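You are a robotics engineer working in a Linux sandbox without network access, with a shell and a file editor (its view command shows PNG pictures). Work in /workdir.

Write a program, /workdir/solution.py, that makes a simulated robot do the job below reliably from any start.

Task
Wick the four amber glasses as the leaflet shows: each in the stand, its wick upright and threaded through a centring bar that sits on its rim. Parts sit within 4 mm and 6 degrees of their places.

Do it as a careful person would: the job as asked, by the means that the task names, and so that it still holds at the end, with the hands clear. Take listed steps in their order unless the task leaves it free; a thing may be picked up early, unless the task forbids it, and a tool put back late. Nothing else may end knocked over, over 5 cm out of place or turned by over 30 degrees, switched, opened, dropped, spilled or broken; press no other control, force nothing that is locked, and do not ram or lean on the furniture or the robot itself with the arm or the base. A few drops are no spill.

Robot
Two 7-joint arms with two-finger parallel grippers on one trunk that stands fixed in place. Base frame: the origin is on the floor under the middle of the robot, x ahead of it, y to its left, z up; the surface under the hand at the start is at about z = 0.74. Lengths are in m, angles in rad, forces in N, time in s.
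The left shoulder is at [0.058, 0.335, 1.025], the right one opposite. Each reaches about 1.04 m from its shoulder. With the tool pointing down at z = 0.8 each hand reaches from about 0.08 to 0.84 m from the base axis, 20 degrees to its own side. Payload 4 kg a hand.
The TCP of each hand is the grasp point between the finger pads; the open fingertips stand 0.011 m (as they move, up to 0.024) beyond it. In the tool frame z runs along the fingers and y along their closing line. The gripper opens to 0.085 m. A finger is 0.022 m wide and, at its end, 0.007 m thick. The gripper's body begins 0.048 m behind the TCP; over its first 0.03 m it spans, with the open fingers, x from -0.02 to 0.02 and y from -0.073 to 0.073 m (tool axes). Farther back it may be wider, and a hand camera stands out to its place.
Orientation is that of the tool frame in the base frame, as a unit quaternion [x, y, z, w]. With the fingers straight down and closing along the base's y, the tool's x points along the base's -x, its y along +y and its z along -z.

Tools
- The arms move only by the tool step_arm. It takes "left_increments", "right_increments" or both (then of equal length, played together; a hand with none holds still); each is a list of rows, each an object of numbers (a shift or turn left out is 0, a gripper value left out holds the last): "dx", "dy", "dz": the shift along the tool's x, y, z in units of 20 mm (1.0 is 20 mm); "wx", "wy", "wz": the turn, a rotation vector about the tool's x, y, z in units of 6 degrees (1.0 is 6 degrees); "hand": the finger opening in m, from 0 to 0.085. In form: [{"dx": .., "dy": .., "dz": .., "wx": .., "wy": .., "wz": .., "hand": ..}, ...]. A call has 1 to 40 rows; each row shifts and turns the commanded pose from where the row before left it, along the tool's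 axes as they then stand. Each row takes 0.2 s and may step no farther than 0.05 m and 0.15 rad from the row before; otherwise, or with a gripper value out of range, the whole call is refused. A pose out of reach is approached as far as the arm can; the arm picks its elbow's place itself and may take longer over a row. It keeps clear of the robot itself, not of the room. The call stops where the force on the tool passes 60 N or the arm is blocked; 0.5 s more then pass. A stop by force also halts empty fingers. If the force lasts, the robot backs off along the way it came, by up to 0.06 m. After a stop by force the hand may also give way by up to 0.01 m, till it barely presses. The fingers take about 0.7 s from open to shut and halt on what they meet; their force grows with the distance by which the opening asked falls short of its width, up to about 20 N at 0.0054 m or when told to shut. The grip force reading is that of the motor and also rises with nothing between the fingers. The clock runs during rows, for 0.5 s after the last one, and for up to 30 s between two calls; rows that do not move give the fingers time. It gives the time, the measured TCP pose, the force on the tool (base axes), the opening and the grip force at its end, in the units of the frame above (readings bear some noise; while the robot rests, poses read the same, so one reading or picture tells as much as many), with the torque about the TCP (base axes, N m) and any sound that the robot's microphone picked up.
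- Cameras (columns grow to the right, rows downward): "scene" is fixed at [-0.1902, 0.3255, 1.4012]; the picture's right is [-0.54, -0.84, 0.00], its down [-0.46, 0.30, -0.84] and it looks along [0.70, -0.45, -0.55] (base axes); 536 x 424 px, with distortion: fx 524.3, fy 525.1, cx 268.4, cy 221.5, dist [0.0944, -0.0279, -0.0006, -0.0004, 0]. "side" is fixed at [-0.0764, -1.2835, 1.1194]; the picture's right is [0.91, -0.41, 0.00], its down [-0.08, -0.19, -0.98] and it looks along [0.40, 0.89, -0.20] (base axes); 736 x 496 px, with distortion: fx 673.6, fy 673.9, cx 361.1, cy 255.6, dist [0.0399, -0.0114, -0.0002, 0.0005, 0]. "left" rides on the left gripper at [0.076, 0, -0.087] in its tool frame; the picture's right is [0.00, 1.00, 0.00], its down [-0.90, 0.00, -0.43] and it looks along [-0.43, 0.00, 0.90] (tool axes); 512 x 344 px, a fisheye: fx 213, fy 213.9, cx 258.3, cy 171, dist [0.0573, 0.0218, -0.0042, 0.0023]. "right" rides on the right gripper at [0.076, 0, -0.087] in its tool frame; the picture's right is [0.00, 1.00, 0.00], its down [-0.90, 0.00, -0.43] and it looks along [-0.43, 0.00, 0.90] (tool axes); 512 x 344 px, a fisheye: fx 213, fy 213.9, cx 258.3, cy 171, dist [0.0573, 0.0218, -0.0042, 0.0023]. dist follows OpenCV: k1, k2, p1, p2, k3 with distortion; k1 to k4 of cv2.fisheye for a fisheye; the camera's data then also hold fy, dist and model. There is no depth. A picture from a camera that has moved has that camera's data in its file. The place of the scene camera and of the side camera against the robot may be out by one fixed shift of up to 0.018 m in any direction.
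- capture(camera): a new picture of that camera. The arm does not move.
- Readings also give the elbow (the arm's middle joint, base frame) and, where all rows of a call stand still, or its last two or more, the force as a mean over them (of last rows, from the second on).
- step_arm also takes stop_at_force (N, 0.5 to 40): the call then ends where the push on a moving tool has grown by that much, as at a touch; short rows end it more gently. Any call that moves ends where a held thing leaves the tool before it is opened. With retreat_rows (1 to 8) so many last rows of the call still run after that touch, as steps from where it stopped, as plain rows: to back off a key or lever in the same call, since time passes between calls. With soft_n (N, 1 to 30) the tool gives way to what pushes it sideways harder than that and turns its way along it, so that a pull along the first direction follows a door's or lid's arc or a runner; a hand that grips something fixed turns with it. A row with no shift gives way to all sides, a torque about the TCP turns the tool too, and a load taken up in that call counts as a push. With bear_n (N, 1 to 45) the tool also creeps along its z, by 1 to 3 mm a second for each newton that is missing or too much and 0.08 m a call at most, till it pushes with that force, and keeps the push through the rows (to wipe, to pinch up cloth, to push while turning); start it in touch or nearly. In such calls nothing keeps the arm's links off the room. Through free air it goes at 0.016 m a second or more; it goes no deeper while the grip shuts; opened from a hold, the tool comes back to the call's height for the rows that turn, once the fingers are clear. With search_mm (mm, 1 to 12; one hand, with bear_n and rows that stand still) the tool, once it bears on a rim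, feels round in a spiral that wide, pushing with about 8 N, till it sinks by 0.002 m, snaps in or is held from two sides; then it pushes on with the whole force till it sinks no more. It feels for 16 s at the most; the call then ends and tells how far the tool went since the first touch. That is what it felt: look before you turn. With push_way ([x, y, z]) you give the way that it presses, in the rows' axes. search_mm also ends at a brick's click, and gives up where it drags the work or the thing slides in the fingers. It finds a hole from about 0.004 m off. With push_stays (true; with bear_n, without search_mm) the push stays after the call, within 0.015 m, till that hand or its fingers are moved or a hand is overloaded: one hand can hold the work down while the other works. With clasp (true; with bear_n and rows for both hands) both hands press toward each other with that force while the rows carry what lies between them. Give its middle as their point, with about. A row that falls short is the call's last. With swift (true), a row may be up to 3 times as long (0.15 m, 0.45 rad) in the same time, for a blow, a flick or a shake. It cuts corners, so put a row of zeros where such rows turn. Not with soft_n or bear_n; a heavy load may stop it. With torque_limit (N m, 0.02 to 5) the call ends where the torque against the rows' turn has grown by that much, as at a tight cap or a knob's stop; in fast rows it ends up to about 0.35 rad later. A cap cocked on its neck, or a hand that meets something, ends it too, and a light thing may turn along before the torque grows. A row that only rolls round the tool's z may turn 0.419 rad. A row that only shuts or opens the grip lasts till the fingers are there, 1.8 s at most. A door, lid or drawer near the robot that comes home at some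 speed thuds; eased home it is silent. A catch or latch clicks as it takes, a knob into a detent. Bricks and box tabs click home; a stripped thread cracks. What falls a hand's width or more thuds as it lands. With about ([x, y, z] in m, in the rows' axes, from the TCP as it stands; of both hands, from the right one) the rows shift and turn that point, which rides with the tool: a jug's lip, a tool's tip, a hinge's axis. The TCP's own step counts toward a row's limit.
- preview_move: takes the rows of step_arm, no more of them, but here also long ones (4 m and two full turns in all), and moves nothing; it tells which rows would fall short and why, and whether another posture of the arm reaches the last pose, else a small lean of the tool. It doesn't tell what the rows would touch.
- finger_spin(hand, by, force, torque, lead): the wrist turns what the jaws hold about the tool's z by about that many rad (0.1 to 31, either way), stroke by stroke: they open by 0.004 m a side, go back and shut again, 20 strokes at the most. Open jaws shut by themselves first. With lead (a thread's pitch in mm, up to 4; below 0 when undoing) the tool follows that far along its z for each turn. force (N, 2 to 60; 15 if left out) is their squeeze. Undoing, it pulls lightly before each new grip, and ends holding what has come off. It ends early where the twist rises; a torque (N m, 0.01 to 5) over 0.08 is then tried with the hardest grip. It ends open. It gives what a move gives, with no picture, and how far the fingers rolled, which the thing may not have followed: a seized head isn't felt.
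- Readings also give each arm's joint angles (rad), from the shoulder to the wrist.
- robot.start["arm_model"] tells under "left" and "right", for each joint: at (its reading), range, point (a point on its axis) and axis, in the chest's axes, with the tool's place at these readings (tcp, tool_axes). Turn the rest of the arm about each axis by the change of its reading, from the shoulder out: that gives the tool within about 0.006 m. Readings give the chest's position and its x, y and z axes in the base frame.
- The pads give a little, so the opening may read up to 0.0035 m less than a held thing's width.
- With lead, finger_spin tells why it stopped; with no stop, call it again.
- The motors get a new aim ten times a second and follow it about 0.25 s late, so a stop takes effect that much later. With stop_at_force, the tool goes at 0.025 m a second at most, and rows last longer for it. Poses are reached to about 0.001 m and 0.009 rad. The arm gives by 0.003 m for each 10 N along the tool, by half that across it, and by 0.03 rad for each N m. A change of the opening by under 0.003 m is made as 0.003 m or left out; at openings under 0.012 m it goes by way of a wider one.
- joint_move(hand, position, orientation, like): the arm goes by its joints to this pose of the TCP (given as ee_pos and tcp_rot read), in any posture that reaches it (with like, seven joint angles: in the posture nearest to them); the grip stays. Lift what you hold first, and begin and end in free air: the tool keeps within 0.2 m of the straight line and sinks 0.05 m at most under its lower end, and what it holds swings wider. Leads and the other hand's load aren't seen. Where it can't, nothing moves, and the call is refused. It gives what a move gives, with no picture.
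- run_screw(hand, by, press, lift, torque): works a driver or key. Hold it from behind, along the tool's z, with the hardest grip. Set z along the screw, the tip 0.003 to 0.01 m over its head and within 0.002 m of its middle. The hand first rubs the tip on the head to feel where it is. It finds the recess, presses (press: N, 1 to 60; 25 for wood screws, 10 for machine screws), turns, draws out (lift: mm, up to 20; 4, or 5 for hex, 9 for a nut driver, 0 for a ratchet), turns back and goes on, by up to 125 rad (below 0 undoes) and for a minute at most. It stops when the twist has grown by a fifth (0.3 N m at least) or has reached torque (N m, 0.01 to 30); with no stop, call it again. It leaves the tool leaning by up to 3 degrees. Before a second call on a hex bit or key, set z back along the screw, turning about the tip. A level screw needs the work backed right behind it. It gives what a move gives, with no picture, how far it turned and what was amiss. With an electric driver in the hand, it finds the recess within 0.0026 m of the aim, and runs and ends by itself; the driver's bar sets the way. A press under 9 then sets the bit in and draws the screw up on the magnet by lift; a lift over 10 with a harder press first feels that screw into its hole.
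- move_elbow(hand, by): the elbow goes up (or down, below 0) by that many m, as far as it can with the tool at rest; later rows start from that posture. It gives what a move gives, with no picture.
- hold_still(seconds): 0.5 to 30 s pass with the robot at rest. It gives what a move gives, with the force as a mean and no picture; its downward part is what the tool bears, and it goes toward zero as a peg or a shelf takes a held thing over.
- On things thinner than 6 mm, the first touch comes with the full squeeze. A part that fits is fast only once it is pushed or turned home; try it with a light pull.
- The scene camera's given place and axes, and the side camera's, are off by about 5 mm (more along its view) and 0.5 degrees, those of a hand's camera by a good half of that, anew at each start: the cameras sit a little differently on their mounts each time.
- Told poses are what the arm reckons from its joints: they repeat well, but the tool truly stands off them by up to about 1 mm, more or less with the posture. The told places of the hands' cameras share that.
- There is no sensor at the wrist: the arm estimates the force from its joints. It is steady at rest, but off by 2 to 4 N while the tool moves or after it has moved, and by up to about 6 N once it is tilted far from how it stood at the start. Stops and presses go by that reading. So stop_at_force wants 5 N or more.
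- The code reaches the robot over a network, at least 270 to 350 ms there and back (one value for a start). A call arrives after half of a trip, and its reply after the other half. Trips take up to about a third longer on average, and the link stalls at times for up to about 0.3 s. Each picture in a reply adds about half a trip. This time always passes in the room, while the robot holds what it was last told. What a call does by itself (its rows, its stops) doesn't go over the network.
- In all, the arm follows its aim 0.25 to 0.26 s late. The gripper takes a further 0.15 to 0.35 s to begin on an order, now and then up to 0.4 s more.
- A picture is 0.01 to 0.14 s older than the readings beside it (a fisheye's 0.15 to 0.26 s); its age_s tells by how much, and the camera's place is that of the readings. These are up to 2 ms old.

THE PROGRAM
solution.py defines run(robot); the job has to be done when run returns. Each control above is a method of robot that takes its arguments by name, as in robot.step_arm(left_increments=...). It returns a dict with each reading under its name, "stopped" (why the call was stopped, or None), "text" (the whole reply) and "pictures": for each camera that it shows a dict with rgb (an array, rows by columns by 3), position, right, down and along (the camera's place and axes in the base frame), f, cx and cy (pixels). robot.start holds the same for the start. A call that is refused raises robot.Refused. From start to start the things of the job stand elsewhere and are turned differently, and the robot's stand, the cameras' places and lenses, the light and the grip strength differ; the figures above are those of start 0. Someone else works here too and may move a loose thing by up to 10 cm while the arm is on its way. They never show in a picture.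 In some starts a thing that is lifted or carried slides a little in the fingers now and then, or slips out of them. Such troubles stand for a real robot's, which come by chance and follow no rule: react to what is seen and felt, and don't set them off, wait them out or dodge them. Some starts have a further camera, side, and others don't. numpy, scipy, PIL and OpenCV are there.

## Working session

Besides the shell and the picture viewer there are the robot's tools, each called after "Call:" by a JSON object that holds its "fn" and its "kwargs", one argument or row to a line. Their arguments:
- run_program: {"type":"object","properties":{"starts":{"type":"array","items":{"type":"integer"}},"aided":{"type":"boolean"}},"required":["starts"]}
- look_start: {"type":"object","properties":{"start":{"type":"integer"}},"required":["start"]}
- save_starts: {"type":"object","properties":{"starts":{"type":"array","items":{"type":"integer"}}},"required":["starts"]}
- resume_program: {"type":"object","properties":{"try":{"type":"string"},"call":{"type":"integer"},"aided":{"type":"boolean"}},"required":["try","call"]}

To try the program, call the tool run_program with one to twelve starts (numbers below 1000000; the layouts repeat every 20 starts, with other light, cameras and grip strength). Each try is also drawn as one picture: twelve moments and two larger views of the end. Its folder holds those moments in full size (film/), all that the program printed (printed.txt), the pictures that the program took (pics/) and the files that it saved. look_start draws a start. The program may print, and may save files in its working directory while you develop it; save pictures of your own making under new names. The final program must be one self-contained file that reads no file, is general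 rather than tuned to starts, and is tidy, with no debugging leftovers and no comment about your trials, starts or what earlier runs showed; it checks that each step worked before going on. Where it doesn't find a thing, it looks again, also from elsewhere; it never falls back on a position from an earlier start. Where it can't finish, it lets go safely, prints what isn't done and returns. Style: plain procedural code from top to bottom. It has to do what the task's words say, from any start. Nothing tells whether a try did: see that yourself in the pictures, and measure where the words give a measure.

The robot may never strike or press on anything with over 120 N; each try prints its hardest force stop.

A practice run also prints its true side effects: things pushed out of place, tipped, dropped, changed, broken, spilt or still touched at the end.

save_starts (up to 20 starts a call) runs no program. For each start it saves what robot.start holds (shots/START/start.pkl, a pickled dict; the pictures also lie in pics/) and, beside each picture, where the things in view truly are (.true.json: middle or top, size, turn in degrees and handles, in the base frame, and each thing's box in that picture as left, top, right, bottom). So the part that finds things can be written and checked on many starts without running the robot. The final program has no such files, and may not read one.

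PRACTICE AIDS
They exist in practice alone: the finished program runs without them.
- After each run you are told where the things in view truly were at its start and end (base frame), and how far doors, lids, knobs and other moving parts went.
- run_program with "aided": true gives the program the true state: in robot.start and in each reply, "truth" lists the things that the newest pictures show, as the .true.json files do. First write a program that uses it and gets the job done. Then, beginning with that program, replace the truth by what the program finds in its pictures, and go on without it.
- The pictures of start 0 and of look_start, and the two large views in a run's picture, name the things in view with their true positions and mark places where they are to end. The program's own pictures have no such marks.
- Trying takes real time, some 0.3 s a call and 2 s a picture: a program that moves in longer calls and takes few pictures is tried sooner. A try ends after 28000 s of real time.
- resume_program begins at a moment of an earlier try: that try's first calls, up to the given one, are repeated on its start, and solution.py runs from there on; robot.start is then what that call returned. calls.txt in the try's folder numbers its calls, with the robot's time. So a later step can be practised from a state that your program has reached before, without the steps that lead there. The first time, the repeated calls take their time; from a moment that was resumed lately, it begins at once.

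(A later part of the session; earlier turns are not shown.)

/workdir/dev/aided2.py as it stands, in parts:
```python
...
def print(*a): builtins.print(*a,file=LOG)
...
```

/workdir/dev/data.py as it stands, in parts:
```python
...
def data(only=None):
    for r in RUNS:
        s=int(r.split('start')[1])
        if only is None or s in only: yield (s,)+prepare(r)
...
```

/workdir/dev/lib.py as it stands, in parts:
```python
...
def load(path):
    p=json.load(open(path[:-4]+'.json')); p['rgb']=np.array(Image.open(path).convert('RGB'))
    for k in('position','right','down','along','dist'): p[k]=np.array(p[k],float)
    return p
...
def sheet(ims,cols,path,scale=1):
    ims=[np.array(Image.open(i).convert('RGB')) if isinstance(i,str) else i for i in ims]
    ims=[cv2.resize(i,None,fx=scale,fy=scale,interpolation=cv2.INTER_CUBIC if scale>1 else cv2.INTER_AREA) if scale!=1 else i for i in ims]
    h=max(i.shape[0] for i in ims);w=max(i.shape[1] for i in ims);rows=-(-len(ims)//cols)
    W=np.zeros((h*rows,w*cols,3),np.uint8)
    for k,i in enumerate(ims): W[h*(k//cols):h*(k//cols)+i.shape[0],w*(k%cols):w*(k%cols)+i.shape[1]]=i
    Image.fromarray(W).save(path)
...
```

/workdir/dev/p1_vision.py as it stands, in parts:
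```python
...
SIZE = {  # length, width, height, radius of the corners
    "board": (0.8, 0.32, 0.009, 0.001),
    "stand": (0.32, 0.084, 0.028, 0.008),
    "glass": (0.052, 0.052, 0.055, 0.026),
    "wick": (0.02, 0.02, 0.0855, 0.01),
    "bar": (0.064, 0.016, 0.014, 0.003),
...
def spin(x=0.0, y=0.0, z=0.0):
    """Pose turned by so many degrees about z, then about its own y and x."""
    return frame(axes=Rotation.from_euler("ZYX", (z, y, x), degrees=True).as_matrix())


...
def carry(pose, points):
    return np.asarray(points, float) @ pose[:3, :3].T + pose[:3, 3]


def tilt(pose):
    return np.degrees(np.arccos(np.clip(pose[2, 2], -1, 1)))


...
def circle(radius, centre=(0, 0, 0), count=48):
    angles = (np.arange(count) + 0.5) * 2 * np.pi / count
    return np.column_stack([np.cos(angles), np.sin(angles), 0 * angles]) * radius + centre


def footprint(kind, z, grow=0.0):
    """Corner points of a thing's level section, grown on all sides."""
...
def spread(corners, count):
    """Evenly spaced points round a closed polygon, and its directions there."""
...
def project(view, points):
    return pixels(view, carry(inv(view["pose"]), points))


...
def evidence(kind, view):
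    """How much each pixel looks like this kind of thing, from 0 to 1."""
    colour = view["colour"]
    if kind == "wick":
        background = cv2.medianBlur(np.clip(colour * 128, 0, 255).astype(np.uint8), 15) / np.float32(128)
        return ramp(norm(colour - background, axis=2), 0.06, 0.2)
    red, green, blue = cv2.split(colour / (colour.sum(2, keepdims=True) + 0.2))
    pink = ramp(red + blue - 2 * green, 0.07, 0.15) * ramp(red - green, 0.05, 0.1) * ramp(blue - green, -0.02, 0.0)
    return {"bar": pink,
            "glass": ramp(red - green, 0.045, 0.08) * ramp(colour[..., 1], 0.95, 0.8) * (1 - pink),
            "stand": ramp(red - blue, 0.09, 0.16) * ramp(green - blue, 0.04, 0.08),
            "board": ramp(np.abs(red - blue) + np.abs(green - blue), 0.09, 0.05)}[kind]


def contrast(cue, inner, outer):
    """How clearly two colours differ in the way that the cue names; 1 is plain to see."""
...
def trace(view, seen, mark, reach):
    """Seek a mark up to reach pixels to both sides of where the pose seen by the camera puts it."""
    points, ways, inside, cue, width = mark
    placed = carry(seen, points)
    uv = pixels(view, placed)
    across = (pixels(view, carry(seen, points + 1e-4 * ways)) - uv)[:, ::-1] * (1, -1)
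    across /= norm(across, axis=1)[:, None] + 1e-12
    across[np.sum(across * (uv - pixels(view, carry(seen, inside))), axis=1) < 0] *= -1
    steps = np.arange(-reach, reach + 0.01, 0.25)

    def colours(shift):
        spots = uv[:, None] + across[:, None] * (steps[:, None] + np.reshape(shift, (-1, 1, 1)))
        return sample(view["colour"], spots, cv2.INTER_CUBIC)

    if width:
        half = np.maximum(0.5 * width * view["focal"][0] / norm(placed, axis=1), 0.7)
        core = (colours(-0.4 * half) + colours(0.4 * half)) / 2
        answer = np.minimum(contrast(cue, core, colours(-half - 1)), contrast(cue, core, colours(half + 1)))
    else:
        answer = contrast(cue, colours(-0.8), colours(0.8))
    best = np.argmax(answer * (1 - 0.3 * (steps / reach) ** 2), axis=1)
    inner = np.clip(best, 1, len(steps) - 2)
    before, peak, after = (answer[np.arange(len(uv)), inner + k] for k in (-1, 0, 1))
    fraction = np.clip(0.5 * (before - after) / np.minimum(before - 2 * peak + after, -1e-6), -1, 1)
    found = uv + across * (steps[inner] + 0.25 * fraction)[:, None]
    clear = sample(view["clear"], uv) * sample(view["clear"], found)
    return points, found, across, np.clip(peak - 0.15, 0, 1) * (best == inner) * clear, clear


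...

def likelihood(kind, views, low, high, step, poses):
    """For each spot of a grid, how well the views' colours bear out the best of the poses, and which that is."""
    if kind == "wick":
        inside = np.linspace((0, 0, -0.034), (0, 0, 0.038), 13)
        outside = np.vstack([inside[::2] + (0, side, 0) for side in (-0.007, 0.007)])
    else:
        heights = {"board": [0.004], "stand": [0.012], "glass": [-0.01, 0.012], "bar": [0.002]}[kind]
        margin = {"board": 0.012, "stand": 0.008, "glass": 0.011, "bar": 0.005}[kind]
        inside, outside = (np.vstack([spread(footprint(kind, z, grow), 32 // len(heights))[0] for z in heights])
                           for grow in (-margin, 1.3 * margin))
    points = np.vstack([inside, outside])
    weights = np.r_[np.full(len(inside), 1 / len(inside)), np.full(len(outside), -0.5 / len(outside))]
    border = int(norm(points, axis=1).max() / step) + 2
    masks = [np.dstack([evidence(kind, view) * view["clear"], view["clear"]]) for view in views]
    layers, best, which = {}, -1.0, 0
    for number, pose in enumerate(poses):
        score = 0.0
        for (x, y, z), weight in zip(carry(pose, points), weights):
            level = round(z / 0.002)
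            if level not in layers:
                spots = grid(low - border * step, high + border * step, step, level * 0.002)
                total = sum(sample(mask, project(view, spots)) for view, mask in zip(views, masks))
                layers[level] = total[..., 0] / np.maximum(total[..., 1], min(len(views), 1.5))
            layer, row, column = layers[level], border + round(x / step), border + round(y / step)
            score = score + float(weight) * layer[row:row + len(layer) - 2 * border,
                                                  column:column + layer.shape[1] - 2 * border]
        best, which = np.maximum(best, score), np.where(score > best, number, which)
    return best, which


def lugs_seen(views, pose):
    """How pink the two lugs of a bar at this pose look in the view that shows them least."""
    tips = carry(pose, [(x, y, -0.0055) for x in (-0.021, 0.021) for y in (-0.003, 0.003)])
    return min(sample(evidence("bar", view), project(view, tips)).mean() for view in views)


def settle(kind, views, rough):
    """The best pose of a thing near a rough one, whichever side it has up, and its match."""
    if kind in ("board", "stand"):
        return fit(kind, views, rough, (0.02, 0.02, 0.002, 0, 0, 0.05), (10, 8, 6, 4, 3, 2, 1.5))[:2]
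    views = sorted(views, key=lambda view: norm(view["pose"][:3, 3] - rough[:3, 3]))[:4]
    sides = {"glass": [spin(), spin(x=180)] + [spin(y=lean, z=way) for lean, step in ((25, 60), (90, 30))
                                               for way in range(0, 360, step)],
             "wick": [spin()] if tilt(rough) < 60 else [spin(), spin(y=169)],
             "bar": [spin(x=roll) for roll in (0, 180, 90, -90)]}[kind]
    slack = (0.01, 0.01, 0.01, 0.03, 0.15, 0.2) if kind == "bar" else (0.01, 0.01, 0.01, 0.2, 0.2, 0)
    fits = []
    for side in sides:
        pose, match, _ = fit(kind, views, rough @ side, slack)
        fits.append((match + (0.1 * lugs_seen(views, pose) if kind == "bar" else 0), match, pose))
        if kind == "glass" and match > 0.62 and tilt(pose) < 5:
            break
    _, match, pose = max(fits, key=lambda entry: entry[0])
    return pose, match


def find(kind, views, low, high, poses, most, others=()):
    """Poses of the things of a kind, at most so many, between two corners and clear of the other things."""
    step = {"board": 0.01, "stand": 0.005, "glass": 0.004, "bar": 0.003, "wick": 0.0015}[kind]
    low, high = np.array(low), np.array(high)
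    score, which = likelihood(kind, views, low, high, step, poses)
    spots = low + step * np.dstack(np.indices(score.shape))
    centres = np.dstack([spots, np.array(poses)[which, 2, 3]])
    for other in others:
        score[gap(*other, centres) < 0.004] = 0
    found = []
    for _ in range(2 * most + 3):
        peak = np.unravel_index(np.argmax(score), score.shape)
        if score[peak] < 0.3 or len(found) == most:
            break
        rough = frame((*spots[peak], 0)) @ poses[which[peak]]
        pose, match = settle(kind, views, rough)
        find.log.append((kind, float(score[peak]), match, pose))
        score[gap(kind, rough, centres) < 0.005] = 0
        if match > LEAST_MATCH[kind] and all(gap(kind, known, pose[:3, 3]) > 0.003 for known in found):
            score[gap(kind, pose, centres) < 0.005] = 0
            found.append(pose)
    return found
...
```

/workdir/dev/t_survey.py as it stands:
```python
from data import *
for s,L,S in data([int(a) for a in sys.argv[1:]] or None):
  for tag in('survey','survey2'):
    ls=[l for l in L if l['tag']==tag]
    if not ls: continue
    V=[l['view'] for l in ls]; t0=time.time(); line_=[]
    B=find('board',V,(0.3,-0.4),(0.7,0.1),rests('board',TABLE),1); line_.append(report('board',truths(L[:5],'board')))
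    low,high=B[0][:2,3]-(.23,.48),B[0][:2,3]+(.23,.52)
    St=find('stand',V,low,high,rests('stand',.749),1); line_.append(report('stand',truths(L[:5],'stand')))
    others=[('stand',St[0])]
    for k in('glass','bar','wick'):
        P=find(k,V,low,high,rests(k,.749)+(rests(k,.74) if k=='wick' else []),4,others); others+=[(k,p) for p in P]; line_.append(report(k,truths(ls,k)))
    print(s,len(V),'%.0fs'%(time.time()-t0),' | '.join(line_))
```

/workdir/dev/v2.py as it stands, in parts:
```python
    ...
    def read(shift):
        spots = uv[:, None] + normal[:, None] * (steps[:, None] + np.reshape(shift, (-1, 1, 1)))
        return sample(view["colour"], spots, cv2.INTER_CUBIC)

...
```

View /workdir/v/a.png

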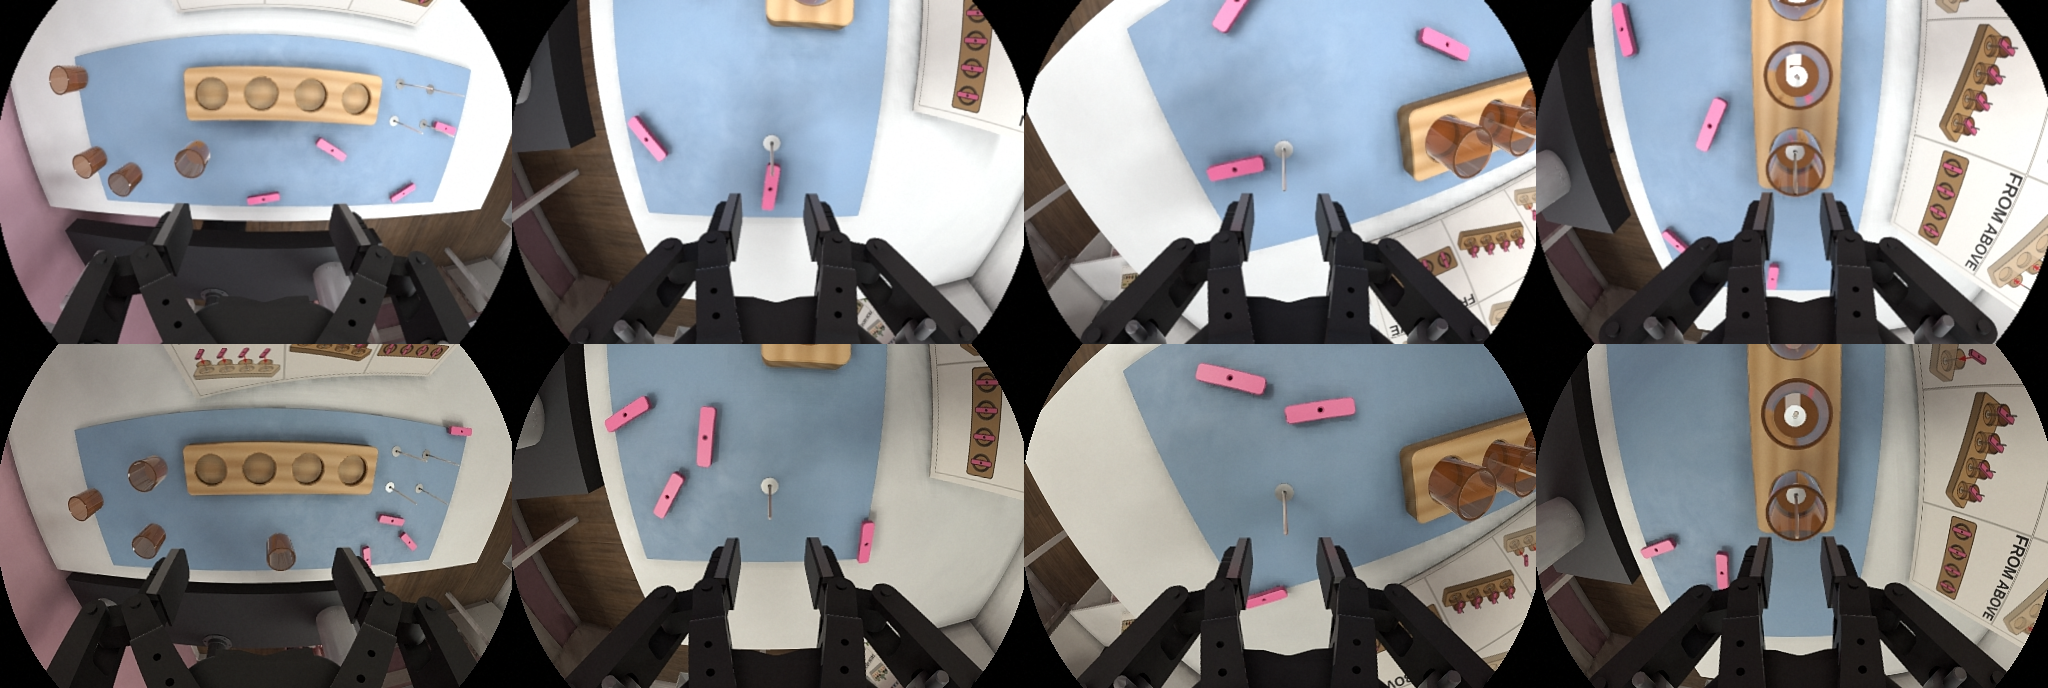

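View /workdir/start0/pics/000_scene.png

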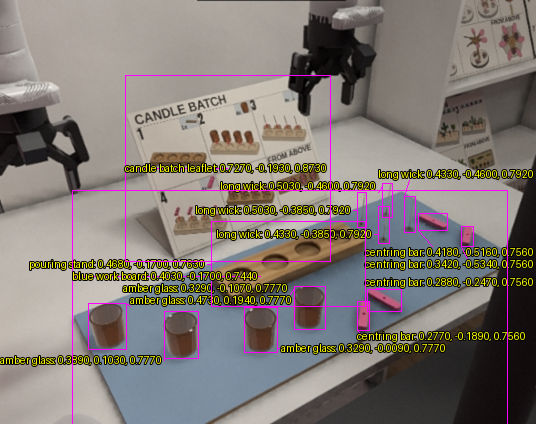

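```bash
cd /workdir; grep -h -B3 -A3 LOST runs/005_start0/dev_log.txt runs/006_*/dev_log.txt runs/007_*/dev_log.txt | cut -c1-220; cat dev/aided2.py | sed -n 70,146p; python - <<'E'
import json,glob
for s in range(0,20):
    T=json.load(open(glob.glob(f'/workdir/shots/{s}/pics/*scene.true.json')[0]))
    T=T if isinstance(T,list) else T.get('things',T)
    b=[t for t in T if 'board' in t['name']][0]
    for t in T:
        if 'leaflet' in t['name']: print(s,[round(a-c,3) for a,c in zip(t['centre'],b['centre'])],t['size'],t['yaw'],t.get('tilt'))
E
```

```text
109 r [ 0.5533 -0.4102  0.8312] -20 err [0. 0. 0.] 0.0 F [0.8, 0.9, 0.1] w 0.0028 37.8 q [-0.5  0.8 -0.6  1.6  0.6  0.9  2.5] 204.3
110 r [ 0.518 -0.159  0.92 ] -20 err [  35.2 -251.7   24.2] 20.0 F [1.1, 0.5, -1.5] w 0.0 35.7 q [-0.6  0.7 -0.7  1.4  0.4  1.2  2.6] 205.9
   >> ['stopped in row 4 (right hand): the held thing left the tool; the commanded pose is now the measured one'] {}
LOST wick
113 r [ 0.5532 -0.4107  0.9442] -20 err [0. 0. 0.] 0.2 F [1.1, 0.7, -1.3] w 0.0805 0.1 q [-0.6  0.7 -0.7  1.4  0.4  1.2  2.6] 208.7
115 r [ 0.554 -0.41   0.9  ] -90 err [-0.4 -0.1  0.1] 0.5 F [0.3, 0.3, -1.2] w 0.0405 0.0 q [-0.4  0.6 -0.4  1.5  0.3  1.   1.5] 212.6
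117 r [ 0.554 -0.41   0.875] -20 err [ 0.2 -1.1 -0.2] 0.2 F [-0.1, 1.4, 0.5] w 0.0405 0.0 q [-0.6  0.7 -0.7  1.5  0.5  1.   2.5] 215.7
--
153 r [ 0.468 -0.131  0.9  ] -46 err [-108.2 -137.5   -0.6] 46.2 F [-1.1, 0.5, -1.4] w 0.0072 0.1 q [-0.4  0.3 -0.7  2.1  0.2  0.9  1.9] 275.8
   >> ['heard: thud', 'stopped in row 11 (right hand): the held thing left the tool; the commanded pose is now the measured one'] {'heard': 'thud'}
      changed bheld centring bar [0.248, -0.408, 0.756] -> [0.329, -0.304, 0.756] 122.0 0
LOST bar
156 r [ 0.3598 -0.2685  0.9   ] -46 err [ 0.1 -0.2 -0.2] 0.2 F [-0.8, -1.2, -0.7] w 0.0799 0.0 q [-0.4  0.3 -0.7  2.1  0.2  0.9  1.9] 278.7
158 r [ 0.329 -0.304  0.9  ] -58 err [ 0.1 -0.2  0.3] 0.3 F [-1.8, 1.1, -0.3] w 0.0355 0.1 q [-0.5  0.2 -0.7  2.2  0.2  0.8  1.8] 281.3
160 r [ 0.329 -0.304  0.82 ] -58 err [-0.2  0.8 -1.1] 0.2 F [-0.4, -0.7, -0.9] w 0.0355 0.1 q [-0.3  0.4 -0.5  2.4  0.4  0.4  1.6] 283.2
    def lean(h,xy,yaw):
        v=np.array(xy[:2])-SH[h][:2]; d=np.linalg.norm(v); a=max(0,0.26-d)/0.31
        return turn(np.array([-v[1],v[0],0])/d*a)@down(yaw)
    PARK={'left':pose([0.38,0.28,1.05],down(180)),'right':pose([0.40,-0.48,1.05],down(-150))}
    for h,p,like in(('right',[0.47,-0.42,1.02],[-0.2,0.35,0,1.6,0,1.2,0.2]),('left',[0.47,0.17,1.02],[0.38,0.4,0,1.55,0,1.2,-0.38])):
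        r=robot.joint_move(hand=h,position=p,orientation=[1,0,0,0],like=like); D.last=r; D.n+=1
        D.yaw[h]=np.pi if h=='left' else -np.pi
        cap(h,'survey')
    c=np.array(W['pouring stand'][0]['centre'])
    for y in(0.27,0.1):
        move('left',pose([0.38,y,1.0],down(0,25))); cap('left','survey')
    for dy,z,R in((0.08,.87,down(0)),(0.08,.87,down(90,-25)),(0.08,.87,down(165))):
        move('left',at(c+[0,dy,0],z,R)); cap('left','cal')
    move('left',up('left',0.95),PARK['left'])
    for y in(-0.55,-0.37,-0.19,-0.01):
        move('right',pose([0.38,y,1.0],down(0,25))); cap('right','survey')
    for dy,z,R in((0,.87,down(0,25)),(0,.87,down(0)),(0,.87,down(-90,-25)),(-0.03,.88,down(-90)),(0,.87,down(-180))):
        move('right',at(c+[0,dy,0],z,R)); cap('right','cal')
    h='right'
    def looks(p,tag,z=0.85,yaws=(-20,-110,-200)):
        for yaw in yaws:
            R=lean(h,p,yaw)
            move(h,up(h,0.9),pose(np.array([p[0],p[1],0.76])-R[:,2]*0.14,R),pose(np.array([p[0],p[1],0.76])-R[:,2]*(z-0.76),R)); r=cap(h,tag)
        return r
    for t in W['amber glass']+W['centring bar']:
        if 3<t['tilt']<90 and np.linalg.norm(t['centre'][:2]-SH[h][:2])<0.7: looks(t['centre'],'tilted',0.87)
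    spot=np.array([c[0]-0.125,c[1]+0.06])
    allc=np.array([t['centre'][:2] for n in W for t in W[n] if 'stand' not in n])
    spots=[np.array([c[0]-dx,y]) for dx in(0.11,0.13,0.15) for y in np.arange(-0.3,0.05,0.02)]
    spot=max(spots,key=lambda s:np.linalg.norm(allc-s,axis=1).min())
    for b in W['centring bar']:
        if b['tilt']<90: continue
        looks(b['centre'],'flipped',0.83,(-110,-200) if b['centre'][0]>0.5 else (-20,-110,-200))
        yaw=b['yaw']%180-180; R0=down(yaw); e=R0[:,0]*0.019
        side=1 if (e[0]>0)==(b['centre'][0]>0.5) else -1
        v=np.array(b['centre'][:2])-SH[h][:2]; d=np.linalg.norm(v); a=max(0,0.25-d)/0.31
        sgn=np.sign(R0[:2,0]@v); R=R0@turn([0,-sgn*a,0]); print('lean',a,R[:,2],'side',side,R0[:,0])
        tip=np.array(b['centre'])+side*e+[0,0,-0.005+0.011*np.sin(a)]
        G=pose(tip-R[:,2]*0.024,R)
        move(h,up(h,0.88),G@pose([0,0,-0.1]),grip=0.028); move(h,G@pose([0,0,-0.02])); move(h,G,step=0.01,stop_at_force=8); cap(h,'flip_low')
        move(h,grip=0.008,still=3)
        held=np.linalg.inv(D.tcp(h))@pose(b['centre'],R0)
        move(h,up(h,0.9),pose([0.36,-0.2,0.95],down(-90))); cap(h,'flip_held')
        Rb=np.array([[0,1,0],[0,0,1],[1,0,0.]])
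        B=pose([0.36,-0.05,0.95],Rb)
        r=move(h,B@np.linalg.inv(held)); r=cap(h,'flip_shown'); print([t for t in r['truth'] if 'bar' in t['name'] and t['centre'][2]>0.85])
        B=D.tcp(h)@held
        T=B@pose([-side*0.019,0,-0.0015+0.024],np.diag([1,-1,-1.]))
        move('left',T@pose([0,0,-0.1]),grip=0.035); cap('left','flip_shown'); cap('scene','hand')
        move('left',T@pose([0,0,-0.03])); cap('left','flip_shown')
        move('left',T,step=0.01,stop_at_force=8); cap('left','flip_both'); cap(h,'flip_both'); cap('scene','hand')
        r=move('left',grip=0.008,still=3); print(r['right_wrist_force'])
        move(h,grip=0.035,still=3); move(h,D.tcp(h)@pose([0,0,-0.08])); cap('left','flip_taken')
        move(h,PARK[h])
        move('left',at(spot,0.88,down(90))); cap('left','flip_taken')
        move('left',at(spot,0.79,down(90))); move('left',at(spot,0.77,down(90)),step=0.004,stop_at_force=6); move('left',grip=0.035,still=3)
        move('left',up('left',0.9)); r=cap('left','flip_done'); print([t for t in r['truth'] if 'bar' in t['name']])
        move('left',PARK['left'])
        return
    for name,dz,opening,grip,tilt,low in(('long wick',0.039,0.04,0,-65,0.80),('centring bar',0.0225,0.035,0.008,-60,0.80),('amber glass',0.019,0.08,0.044,-62,0.80)):
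        C=[t for t in W[name] if t['tilt']<3 and 0.27<np.linalg.norm(t['centre'][:2]-SH[h][:2])<0.68]
        t=max(C,key=lambda t:np.sort(np.linalg.norm(allc-t['centre'][:2],axis=1))[1])
        spot=max(spots,key=lambda s:np.linalg.norm(allc-s,axis=1).min()); allc=np.vstack([allc,spot])
        yaw=-20
        if 'bar' in name: yaw=(t['yaw']+90)%180-180; opening,grip,dz=0.085,0.056,0.0165
        move(h,up(h,0.9),at(t['centre'],0.9,down(yaw)),grip=opening); move(h,at(t['centre'],t['centre'][2]+dz,down(yaw)),step=0.015); move(h,grip=grip,still=3)
        R=down(-90,tilt); print(R[:,2],R[:,0])
        if R[2,0]<0: R=down(-90,-tilt)
        move(h,up(h,0.92),at(spot,0.92,R)); move(h,at(spot,low+0.02,R)); move(h,at(spot,0.775,R),step=0.004,stop_at_force=6); move(h,grip=0.085,still=4)
        move(h,D.tcp(h)@pose([0,0,-0.03])); move(h,up(h,0.92))
        r=looks(spot,'lying '+name,0.87); print(name,[t for t in r['truth'] if t['name']==name])
    for y in(-0.01,-0.19,-0.37,-0.55):
        move('right',up(h,0.95),pose([0.38,y,1.0],down(0,25))); cap('right','survey2')
def run(robot):
    D=Dev(robot)
    try: job(D)
    finally: D.save(); LOG.close()
0 [0.324, -0.023, 0.129] [0.42, 0.193, 0.265] -87.0 0
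1 [0.303, -0.03, 0.129] [0.42, 0.193, 0.265] -89.0 0
2 [0.323, 0.021, 0.129] [0.42, 0.193, 0.265] -95.0 0
4 [0.305, 0.047, 0.129] [0.42, 0.193, 0.265] -88.0 0
5 [0.323, 0.03, 0.129] [0.42, 0.193, 0.265] -92.0 0
6 [0.308, -0.052, 0.129] [0.42, 0.193, 0.265] -81.0 0
7 [0.296, -0.065, 0.129] [0.42, 0.193, 0.265] -91.0 0
8 [0.285, 0.04, 0.129] [0.42, 0.193, 0.265] -90.0 0
9 [0.307, 0.029, 0.129] [0.42, 0.193, 0.265] -86.0 0
10 [0.302, -0.026, 0.129] [0.42, 0.193, 0.265] -85.0 0
11 [0.302, -0.029, 0.129] [0.42, 0.193, 0.265] -82.0 0
12 [0.315, -0.019, 0.129] [0.42, 0.193, 0.265] -78.0 0
13 [0.299, -0.034, 0.129] [0.42, 0.193, 0.265] -92.0 0
14 [0.311, 0.016, 0.129] [0.42, 0.193, 0.265] -97.0 0
15 [0.306, 0.082, 0.129] [0.42, 0.193, 0.265] -97.0 0
16 [0.296, 0.026, 0.129] [0.42, 0.193, 0.265] -91.0 0
17 [0.304, 0.002, 0.129] [0.42, 0.193, 0.265] -95.0 0
18 [0.318, 0.008, 0.129] [0.42, 0.193, 0.265] -99.0 0
19 [0.301, -0.004, 0.129] [0.42, 0.193, 0.265] -87.0 0grep: runs/005_start0/dev_log.txt: No such file or directory
grep: runs/006_*/dev_log.txt: No such file or directory
```

```bash
cd /workdir/dev; python - <<'E'
s=open('p1_vision.py').read()
s=s.replace('''        answer = np.minimum(contrast(cue, core, colours(-half - 1)), contrast(cue, core, colours(half + 1)))
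''','''        left, right = core - colours(-half - 1), core - colours(half + 1)
        answer = 5 * np.minimum(norm(left, axis=-1), norm(right, axis=-1)) * (np.sum(left * right, axis=-1) > 0)
''')
s=s.replace('''        inside = np.linspace((0, 0, -0.034), (0, 0, 0.038), 13)
        outside = np.vstack([inside[::2] + (0, side, 0) for side in (-0.007, 0.007)])
''','''        inside = np.linspace((0, 0, -0.042), (0, 0, 0.038), 14)
        outside = np.vstack([inside[3::2] + (0, side, 0) for side in (-0.007, 0.007)]
                            + [np.linspace((0, 0, 0.05), (0, 0, 0.065), 6)])
''')
s=s.replace('''def likelihood(kind, views, low, high, step, poses):''','''def surface(kind):
    """Points on a thing's skin."""
    length, width, height, _ = SIZE[kind]
    if kind == "wick":
        return np.vstack([np.linspace((0, 0, -height / 2), (0, 0, height / 2), 18), circle(0.01, (0, 0, -0.042), 12)])
    if kind == "stand":
        return np.vstack([spread(footprint(kind, z, grow), 80)[0] for z, grow in ((-0.014, 0), (0.014, 0), (0.014, -0.02))])
    return np.vstack([spread(footprint(kind, z), 28)[0] for z in np.linspace(-0.5, 0.5, 2 + int(height / 0.02)) * height])


def without(view, things):
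    """The view with the pixels of these things masked out."""
    clear = view["clear"].copy()
    for kind, pose in things:
        hull = cv2.convexHull(project(view, carry(pose, surface(kind))).astype(np.int32))
        cv2.polylines(cv2.fillConvexPoly(clear, hull, 0), [hull], True, 0, 5)
    return dict(view, clear=clear)


def likelihood(kind, views, low, high, step, poses):''')
s=s.replace('''    score, which = likelihood(kind, views, low, high, step, poses)
''','''    if kind == "wick":
        views = [without(view, others) for view in views]
    score, which = likelihood(kind, views, low, high, step, poses)
''')
s=s.replace('''[spin(), spin(x=180)] + [spin(y=lean''','''[spin()] + [spin(y=lean''')
s=s.replace('''        fits.append((match + (0.1 * lugs_seen(views, pose) if kind == "bar" else 0), match, pose))
        if kind == "glass" and match > 0.62 and tilt(pose) < 5:
            break
''','''        fits.append((match + (0.1 * lugs_seen(views, pose) if kind == "bar" else 0.15 * pose[2, 2]), match, pose))
        if kind == "glass" and match > 0.55 and tilt(pose) < 5:
            break
''')
open('p1_vision.py','w').write(s)
E
python t_survey.py 0 1 6 12 2 7 13 18 19 2>&1 | cut -c1-900
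```

```text
0 2 7s board: 0.72/0.75 d2 t0 | stand: 0.99/0.70 d2 t0 | glass: 0.88/0.57 d1 t1, 0.87/0.57 d1 t1, 0.80/0.69 d2 t2, 0.74/0.67 d10 t22 | bar: 0.93/0.77 d2 t0, 0.91/0.75 d2 t0, 0.67/0.91 d5 t1, 0.67/0.85 d3 t0 | wick: 0.81/0.48 FALSE[ 0.62 -0.12  0.75], 0.80/0.33 FALSE, 0.76/0.32 FALSE, 0.73/0.41 FALSE[ 0.63 -0.17  0.75], 0.73/0.43 FALSE[ 0.62 -0.31  0.76], 0.60/0.83 d3 t2
1 3 8s board: 0.87/0.67 d1 t0 | stand: 0.95/0.69 d1 t0 | glass: 0.93/0.64 d4 t3, 0.87/0.55 d2 t1, 0.87/0.56 d3 t2, 0.85/0.56 d2 t0 | bar: 0.99/0.85 d2 t3, 0.94/0.70 d1 t2, 0.93/0.71 d1 t2, 0.89/0.67 d1 t1 | wick: 0.96/0.43 FALSE[ 0.66 -0.37  0.75], 0.77/0.38 FALSE, 0.74/0.35 FALSE, 0.71/0.30 FALSE, 0.69/0.32 FALSE, 0.67/0.28 FALSE, 0.63/0.14 FALSE, 0.62/0.68 d3 t2, 0.59/0.13 FALSE, 0.59/0.72 d3 t4, 0.59/0.69 d1 t1
6 3 13s board: 0.91/0.62 d2 t0 | stand: 0.99/0.64 d2 t0 | glass: 0.90/0.49 d3 t2, 0.88/0.52 d3 t4, 0.87/0.52 d4 t2, 0.87/0.54 d4 t2 | bar: 0.99/0.65 d2 t3, 0.97/0.72 d2 t4, 0.95/0.69 d3 t4, 0.92/0.64 d2 t4 | wick: 0.79/0.19 FALSE, 0.73/0.13 FALSE, 0.70/0.45 FALSE[ 0.56 -0.45  0.75], 0.69/0.10 FALSE, 0.68/0.36 FALSE, 0.66/0.57 d11 t4, 0.66/0.56 d2 t2, 0.64/0.55 d3 t1
12 3 12s board: 0.87/0.71 d2 t0 | stand: 1.00/0.78 d2 t0 | glass: 0.89/0.49 d2 t5, 0.84/0.48 d2 t0, 0.80/0.45 d2 t2, 0.76/0.54 d3 t4 | bar: 0.99/0.80 d2 t4, 0.97/0.71 d3 t1, 0.91/0.67 d4 t5, 0.90/0.74 d3 t1 | wick: 0.83/0.43 FALSE[ 0.68 -0.18  0.75], 0.67/0.42 FALSE[ 0.67 -0.12  0.75], 0.64/0.73 d1 t1, 0.63/0.32 FALSE, 0.63/0.40 FALSE, 0.61/0.12 FALSE, 0.59/0.37 FALSE, 0.57/0.40 FALSE, 0.57/0.14 FALSE, 0.55/0.12 FALSE, 0.55/0.60 d4 t5
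13 8 17s board: 0.96/0.75 d2 t0 | stand: 0.97/0.68 d1 t0 | glass: 0.90/0.57 d2 t25(25), 0.87/0.49 d0 t1, 0.85/0.59 d1 t1, 0.82/0.57 d2 t2 | bar: 0.96/0.85 d2 t1, 0.96/0.79 d2 t12(12), 0.90/0.84 d1 t2, 0.88/0.83 d1 t1 | wick: 0.81/0.00 FALSE, 0.71/0.07 FALSE, 0.71/0.66 FALSE[ 0.71 -0.09  0.75], 0.71/0.15 FALSE, 0.70/0.67 FALSE[ 0.7  -0.18  0.76], 0.67/0.42 FALSE[ 0.69 -0.28  0.76], 0.62/0.29 FALSE, 0.61/0.02 FALSE, 0.61/0.73 FALSE[ 0.67 -0.32  0.74]
13 4 12s board: 0.72/0.84 d1 t0 | stand: 0.90/0.65 d1 t0 | glass: 0.89/0.50 d2 t1, 0.89/0.58 d1 t25(25), 0.88/0.42 d1 t1, 0.87/0.55 d4 t90(88) | bar: 0.98/0.82 d3 t1, 0.95/0.78 d3 t13(12), 0.95/0.73 d6 t178(55), 0.52/0.78 d10 t1 | wick: 0.93/0.79 d4 t91(96), 0.57/0.13 FALSE, 0.54/0.88 FALSE[ 0.69 -0.27  0.76], 0.53/0.11 FALSE, 0.51/0.41 FALSE[ 0.42 -0.19  0.75], 0.50/0.14 FALSE, 0.49/0.23 FALSE, 0.48/0.27 FALSE, 0.47/0.13 FALSE, 0.46/0.18 FALSE, 0.45/0.40 d2 t0
18 8 17s board: 0.87/0.72 d2 t0 | stand: 0.97/0.63 d2 t0 | glass: 0.90/0.55 d3 t2, 0.89/0.52 d2 t1, 0.88/0.55 d3 t2, 0.87/0.55 d3 t1 | bar: 0.98/0.87 d1 t2, 0.93/0.79 d1 t4, 0.93/0.76 d2 t2, 0.81/0.71 d1 t174(180) | wick: 0.73/0.27 FALSE, 0.73/0.12 FALSE, 0.60/0.28 FALSE, 0.59/0.25 FALSE, 0.57/0.38 FALSE, 0.57/0.41 FALSE[ 0.61 -0.31  0.74], 0.56/0.64 d2 t1, 0.56/0.19 FALSE, 0.54/0.27 FALSE, 0.52/0.58 d1 t1, 0.50/0.53 d1 t0
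19 8 13s board: 0.84/0.72 d2 t0 | stand: 0.98/0.64 d1 t0 | glass: 0.91/0.60 d2 t2, 0.90/0.54 d1 t2, 0.88/0.56 d1 t3, 0.83/0.60 d1 t3 | bar: 0.98/0.82 d2 t3, 0.95/0.83 d2 t2, 0.95/0.78 d2 t1, 0.84/0.73 d3 t2(180) | wick: 0.73/0.26 FALSE, 0.70/0.27 FALSE, 0.66/0.27 FALSE, 0.58/0.25 FALSE, 0.57/0.28 FALSE, 0.57/0.65 d1 t1, 0.57/0.00 FALSE, 0.55/0.18 FALSE, 0.53/0.78 d1 t1, 0.53/0.57 d2 t1, 0.51/0.34 FALSE
2 8 17s board: 0.94/0.62 d2 t0 | stand: 0.99/0.60 d2 t0 | glass: 0.89/0.57 d3 t2, 0.88/0.45 d3 t2, 0.88/0.49 d4 t1, 0.85/0.45 d3 t4 | bar: 0.98/0.79 d1 t2, 0.97/0.79 d1 t1, 0.93/0.73 d3 t0, 0.80/0.85 d3 t16(15) | wick: 0.87/0.51 FALSE[ 0.68 -0.11  0.75], 0.78/0.50 FALSE[ 0.68 -0.17  0.75], 0.77/0.46 FALSE[ 0.68 -0.06  0.75], 0.74/0.57 FALSE[ 0.67 -0.31  0.75]
2 4 12s board: 0.83/0.85 d2 t0 | stand: 0.99/0.72 d1 t0 | glass: 0.92/0.62 d3 t89(88), 0.88/0.56 d1 t2, 0.86/0.56 d3 t1, 0.83/0.50 d2 t1 | bar: 0.99/0.80 d3 t3, 0.98/0.80 d5 t6, 0.91/0.57 d4 t180(55), 0.76/0.66 d11 t167(15) | wick: 0.90/0.78 d5 t88(96), 0.73/0.68 d1 t1, 0.69/0.10 FALSE, 0.64/0.62 d2 t0, 0.58/0.08 FALSE, 0.56/0.77 FALSE[ 0.67 -0.27  0.75]
7 8 16s board: 0.87/0.68 d2 t0 | stand: 0.97/0.61 d1 t0 | glass: 0.90/0.53 d3 t25(25), 0.89/0.59 d1 t3, 0.88/0.51 d2 t1, 0.86/0.45 d3 t2 | bar: 0.95/0.81 d2 t3, 0.94/0.79 d1 t1, 0.93/0.82 d2 t0, 0.92/0.80 d1 t2 | wick: 0.72/0.39 FALSE, 0.66/0.28 FALSE, 0.63/0.66 d1 t1, 0.62/0.40 FALSE, 0.61/0.26 FALSE, 0.60/0.71 d1 t1, 0.58/0.11 FALSE, 0.55/0.48 FALSE[ 0.6  -0.34  0.76], 0.55/0.58 d1 t0
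7 4 14s board: 0.86/0.79 d2 t0 | stand: 0.97/0.67 d1 t0 | glass: 0.92/0.63 d1 t88(88), 0.89/0.57 d2 t1, 0.85/0.59 d3 t24(25), 0.83/0.54 d2 t1 | bar: 0.99/0.79 d1 t1, 0.96/0.79 d1 t0, 0.91/0.69 d2 t174(180), 0.89/0.76 d4 t180(55) | wick: 0.91/0.78 d3 t92(96), 0.84/0.31 FALSE, 0.81/0.43 FALSE[ 0.6  -0.07  0.75], 0.80/0.36 FALSE, 0.79/0.32 FALSE, 0.77/0.29 FALSE, 0.75/0.38 FALSE, 0.71/0.62 d1 t0, 0.67/0.29 FALSE, 0.67/0.35 FALSE, 0.67/0.65 d1 t1
```

```bash
cd /workdir/dev; cat > t_show.py <<'E'
from data import *
ims=[]
def ev2(view):
    c=view['colour']; w=(c[...,0]-c[...,2])/(c[...,0]+c[...,2]+0.15)
    return w
for s,L,S in data([1,6,7]):
    tags={1:[('survey',1)],6:[('survey',1),('wick',1)],7:[('survey2',2),('lying long wick',1)]}[s]
    for tag,n in tags:
        for l in [l for l in L if l['tag']==tag and l['cam']=='right'][-n:]:
            v=l['view']; w=ev2(v)
            th=cv2.morphologyEx(w,cv2.MORPH_TOPHAT,np.ones((21,21)))
            g=lambda a:np.dstack([np.clip(a*255,0,255).astype(np.uint8)]*3)
            ims+=[l['pic']['rgb'],g(evidence('wick',v)*v['clear']),g(th*5*v['clear'])]
sheet(ims,3,'/workdir/v/a.png')
E
python t_show.py
```

```text
(no output)
```

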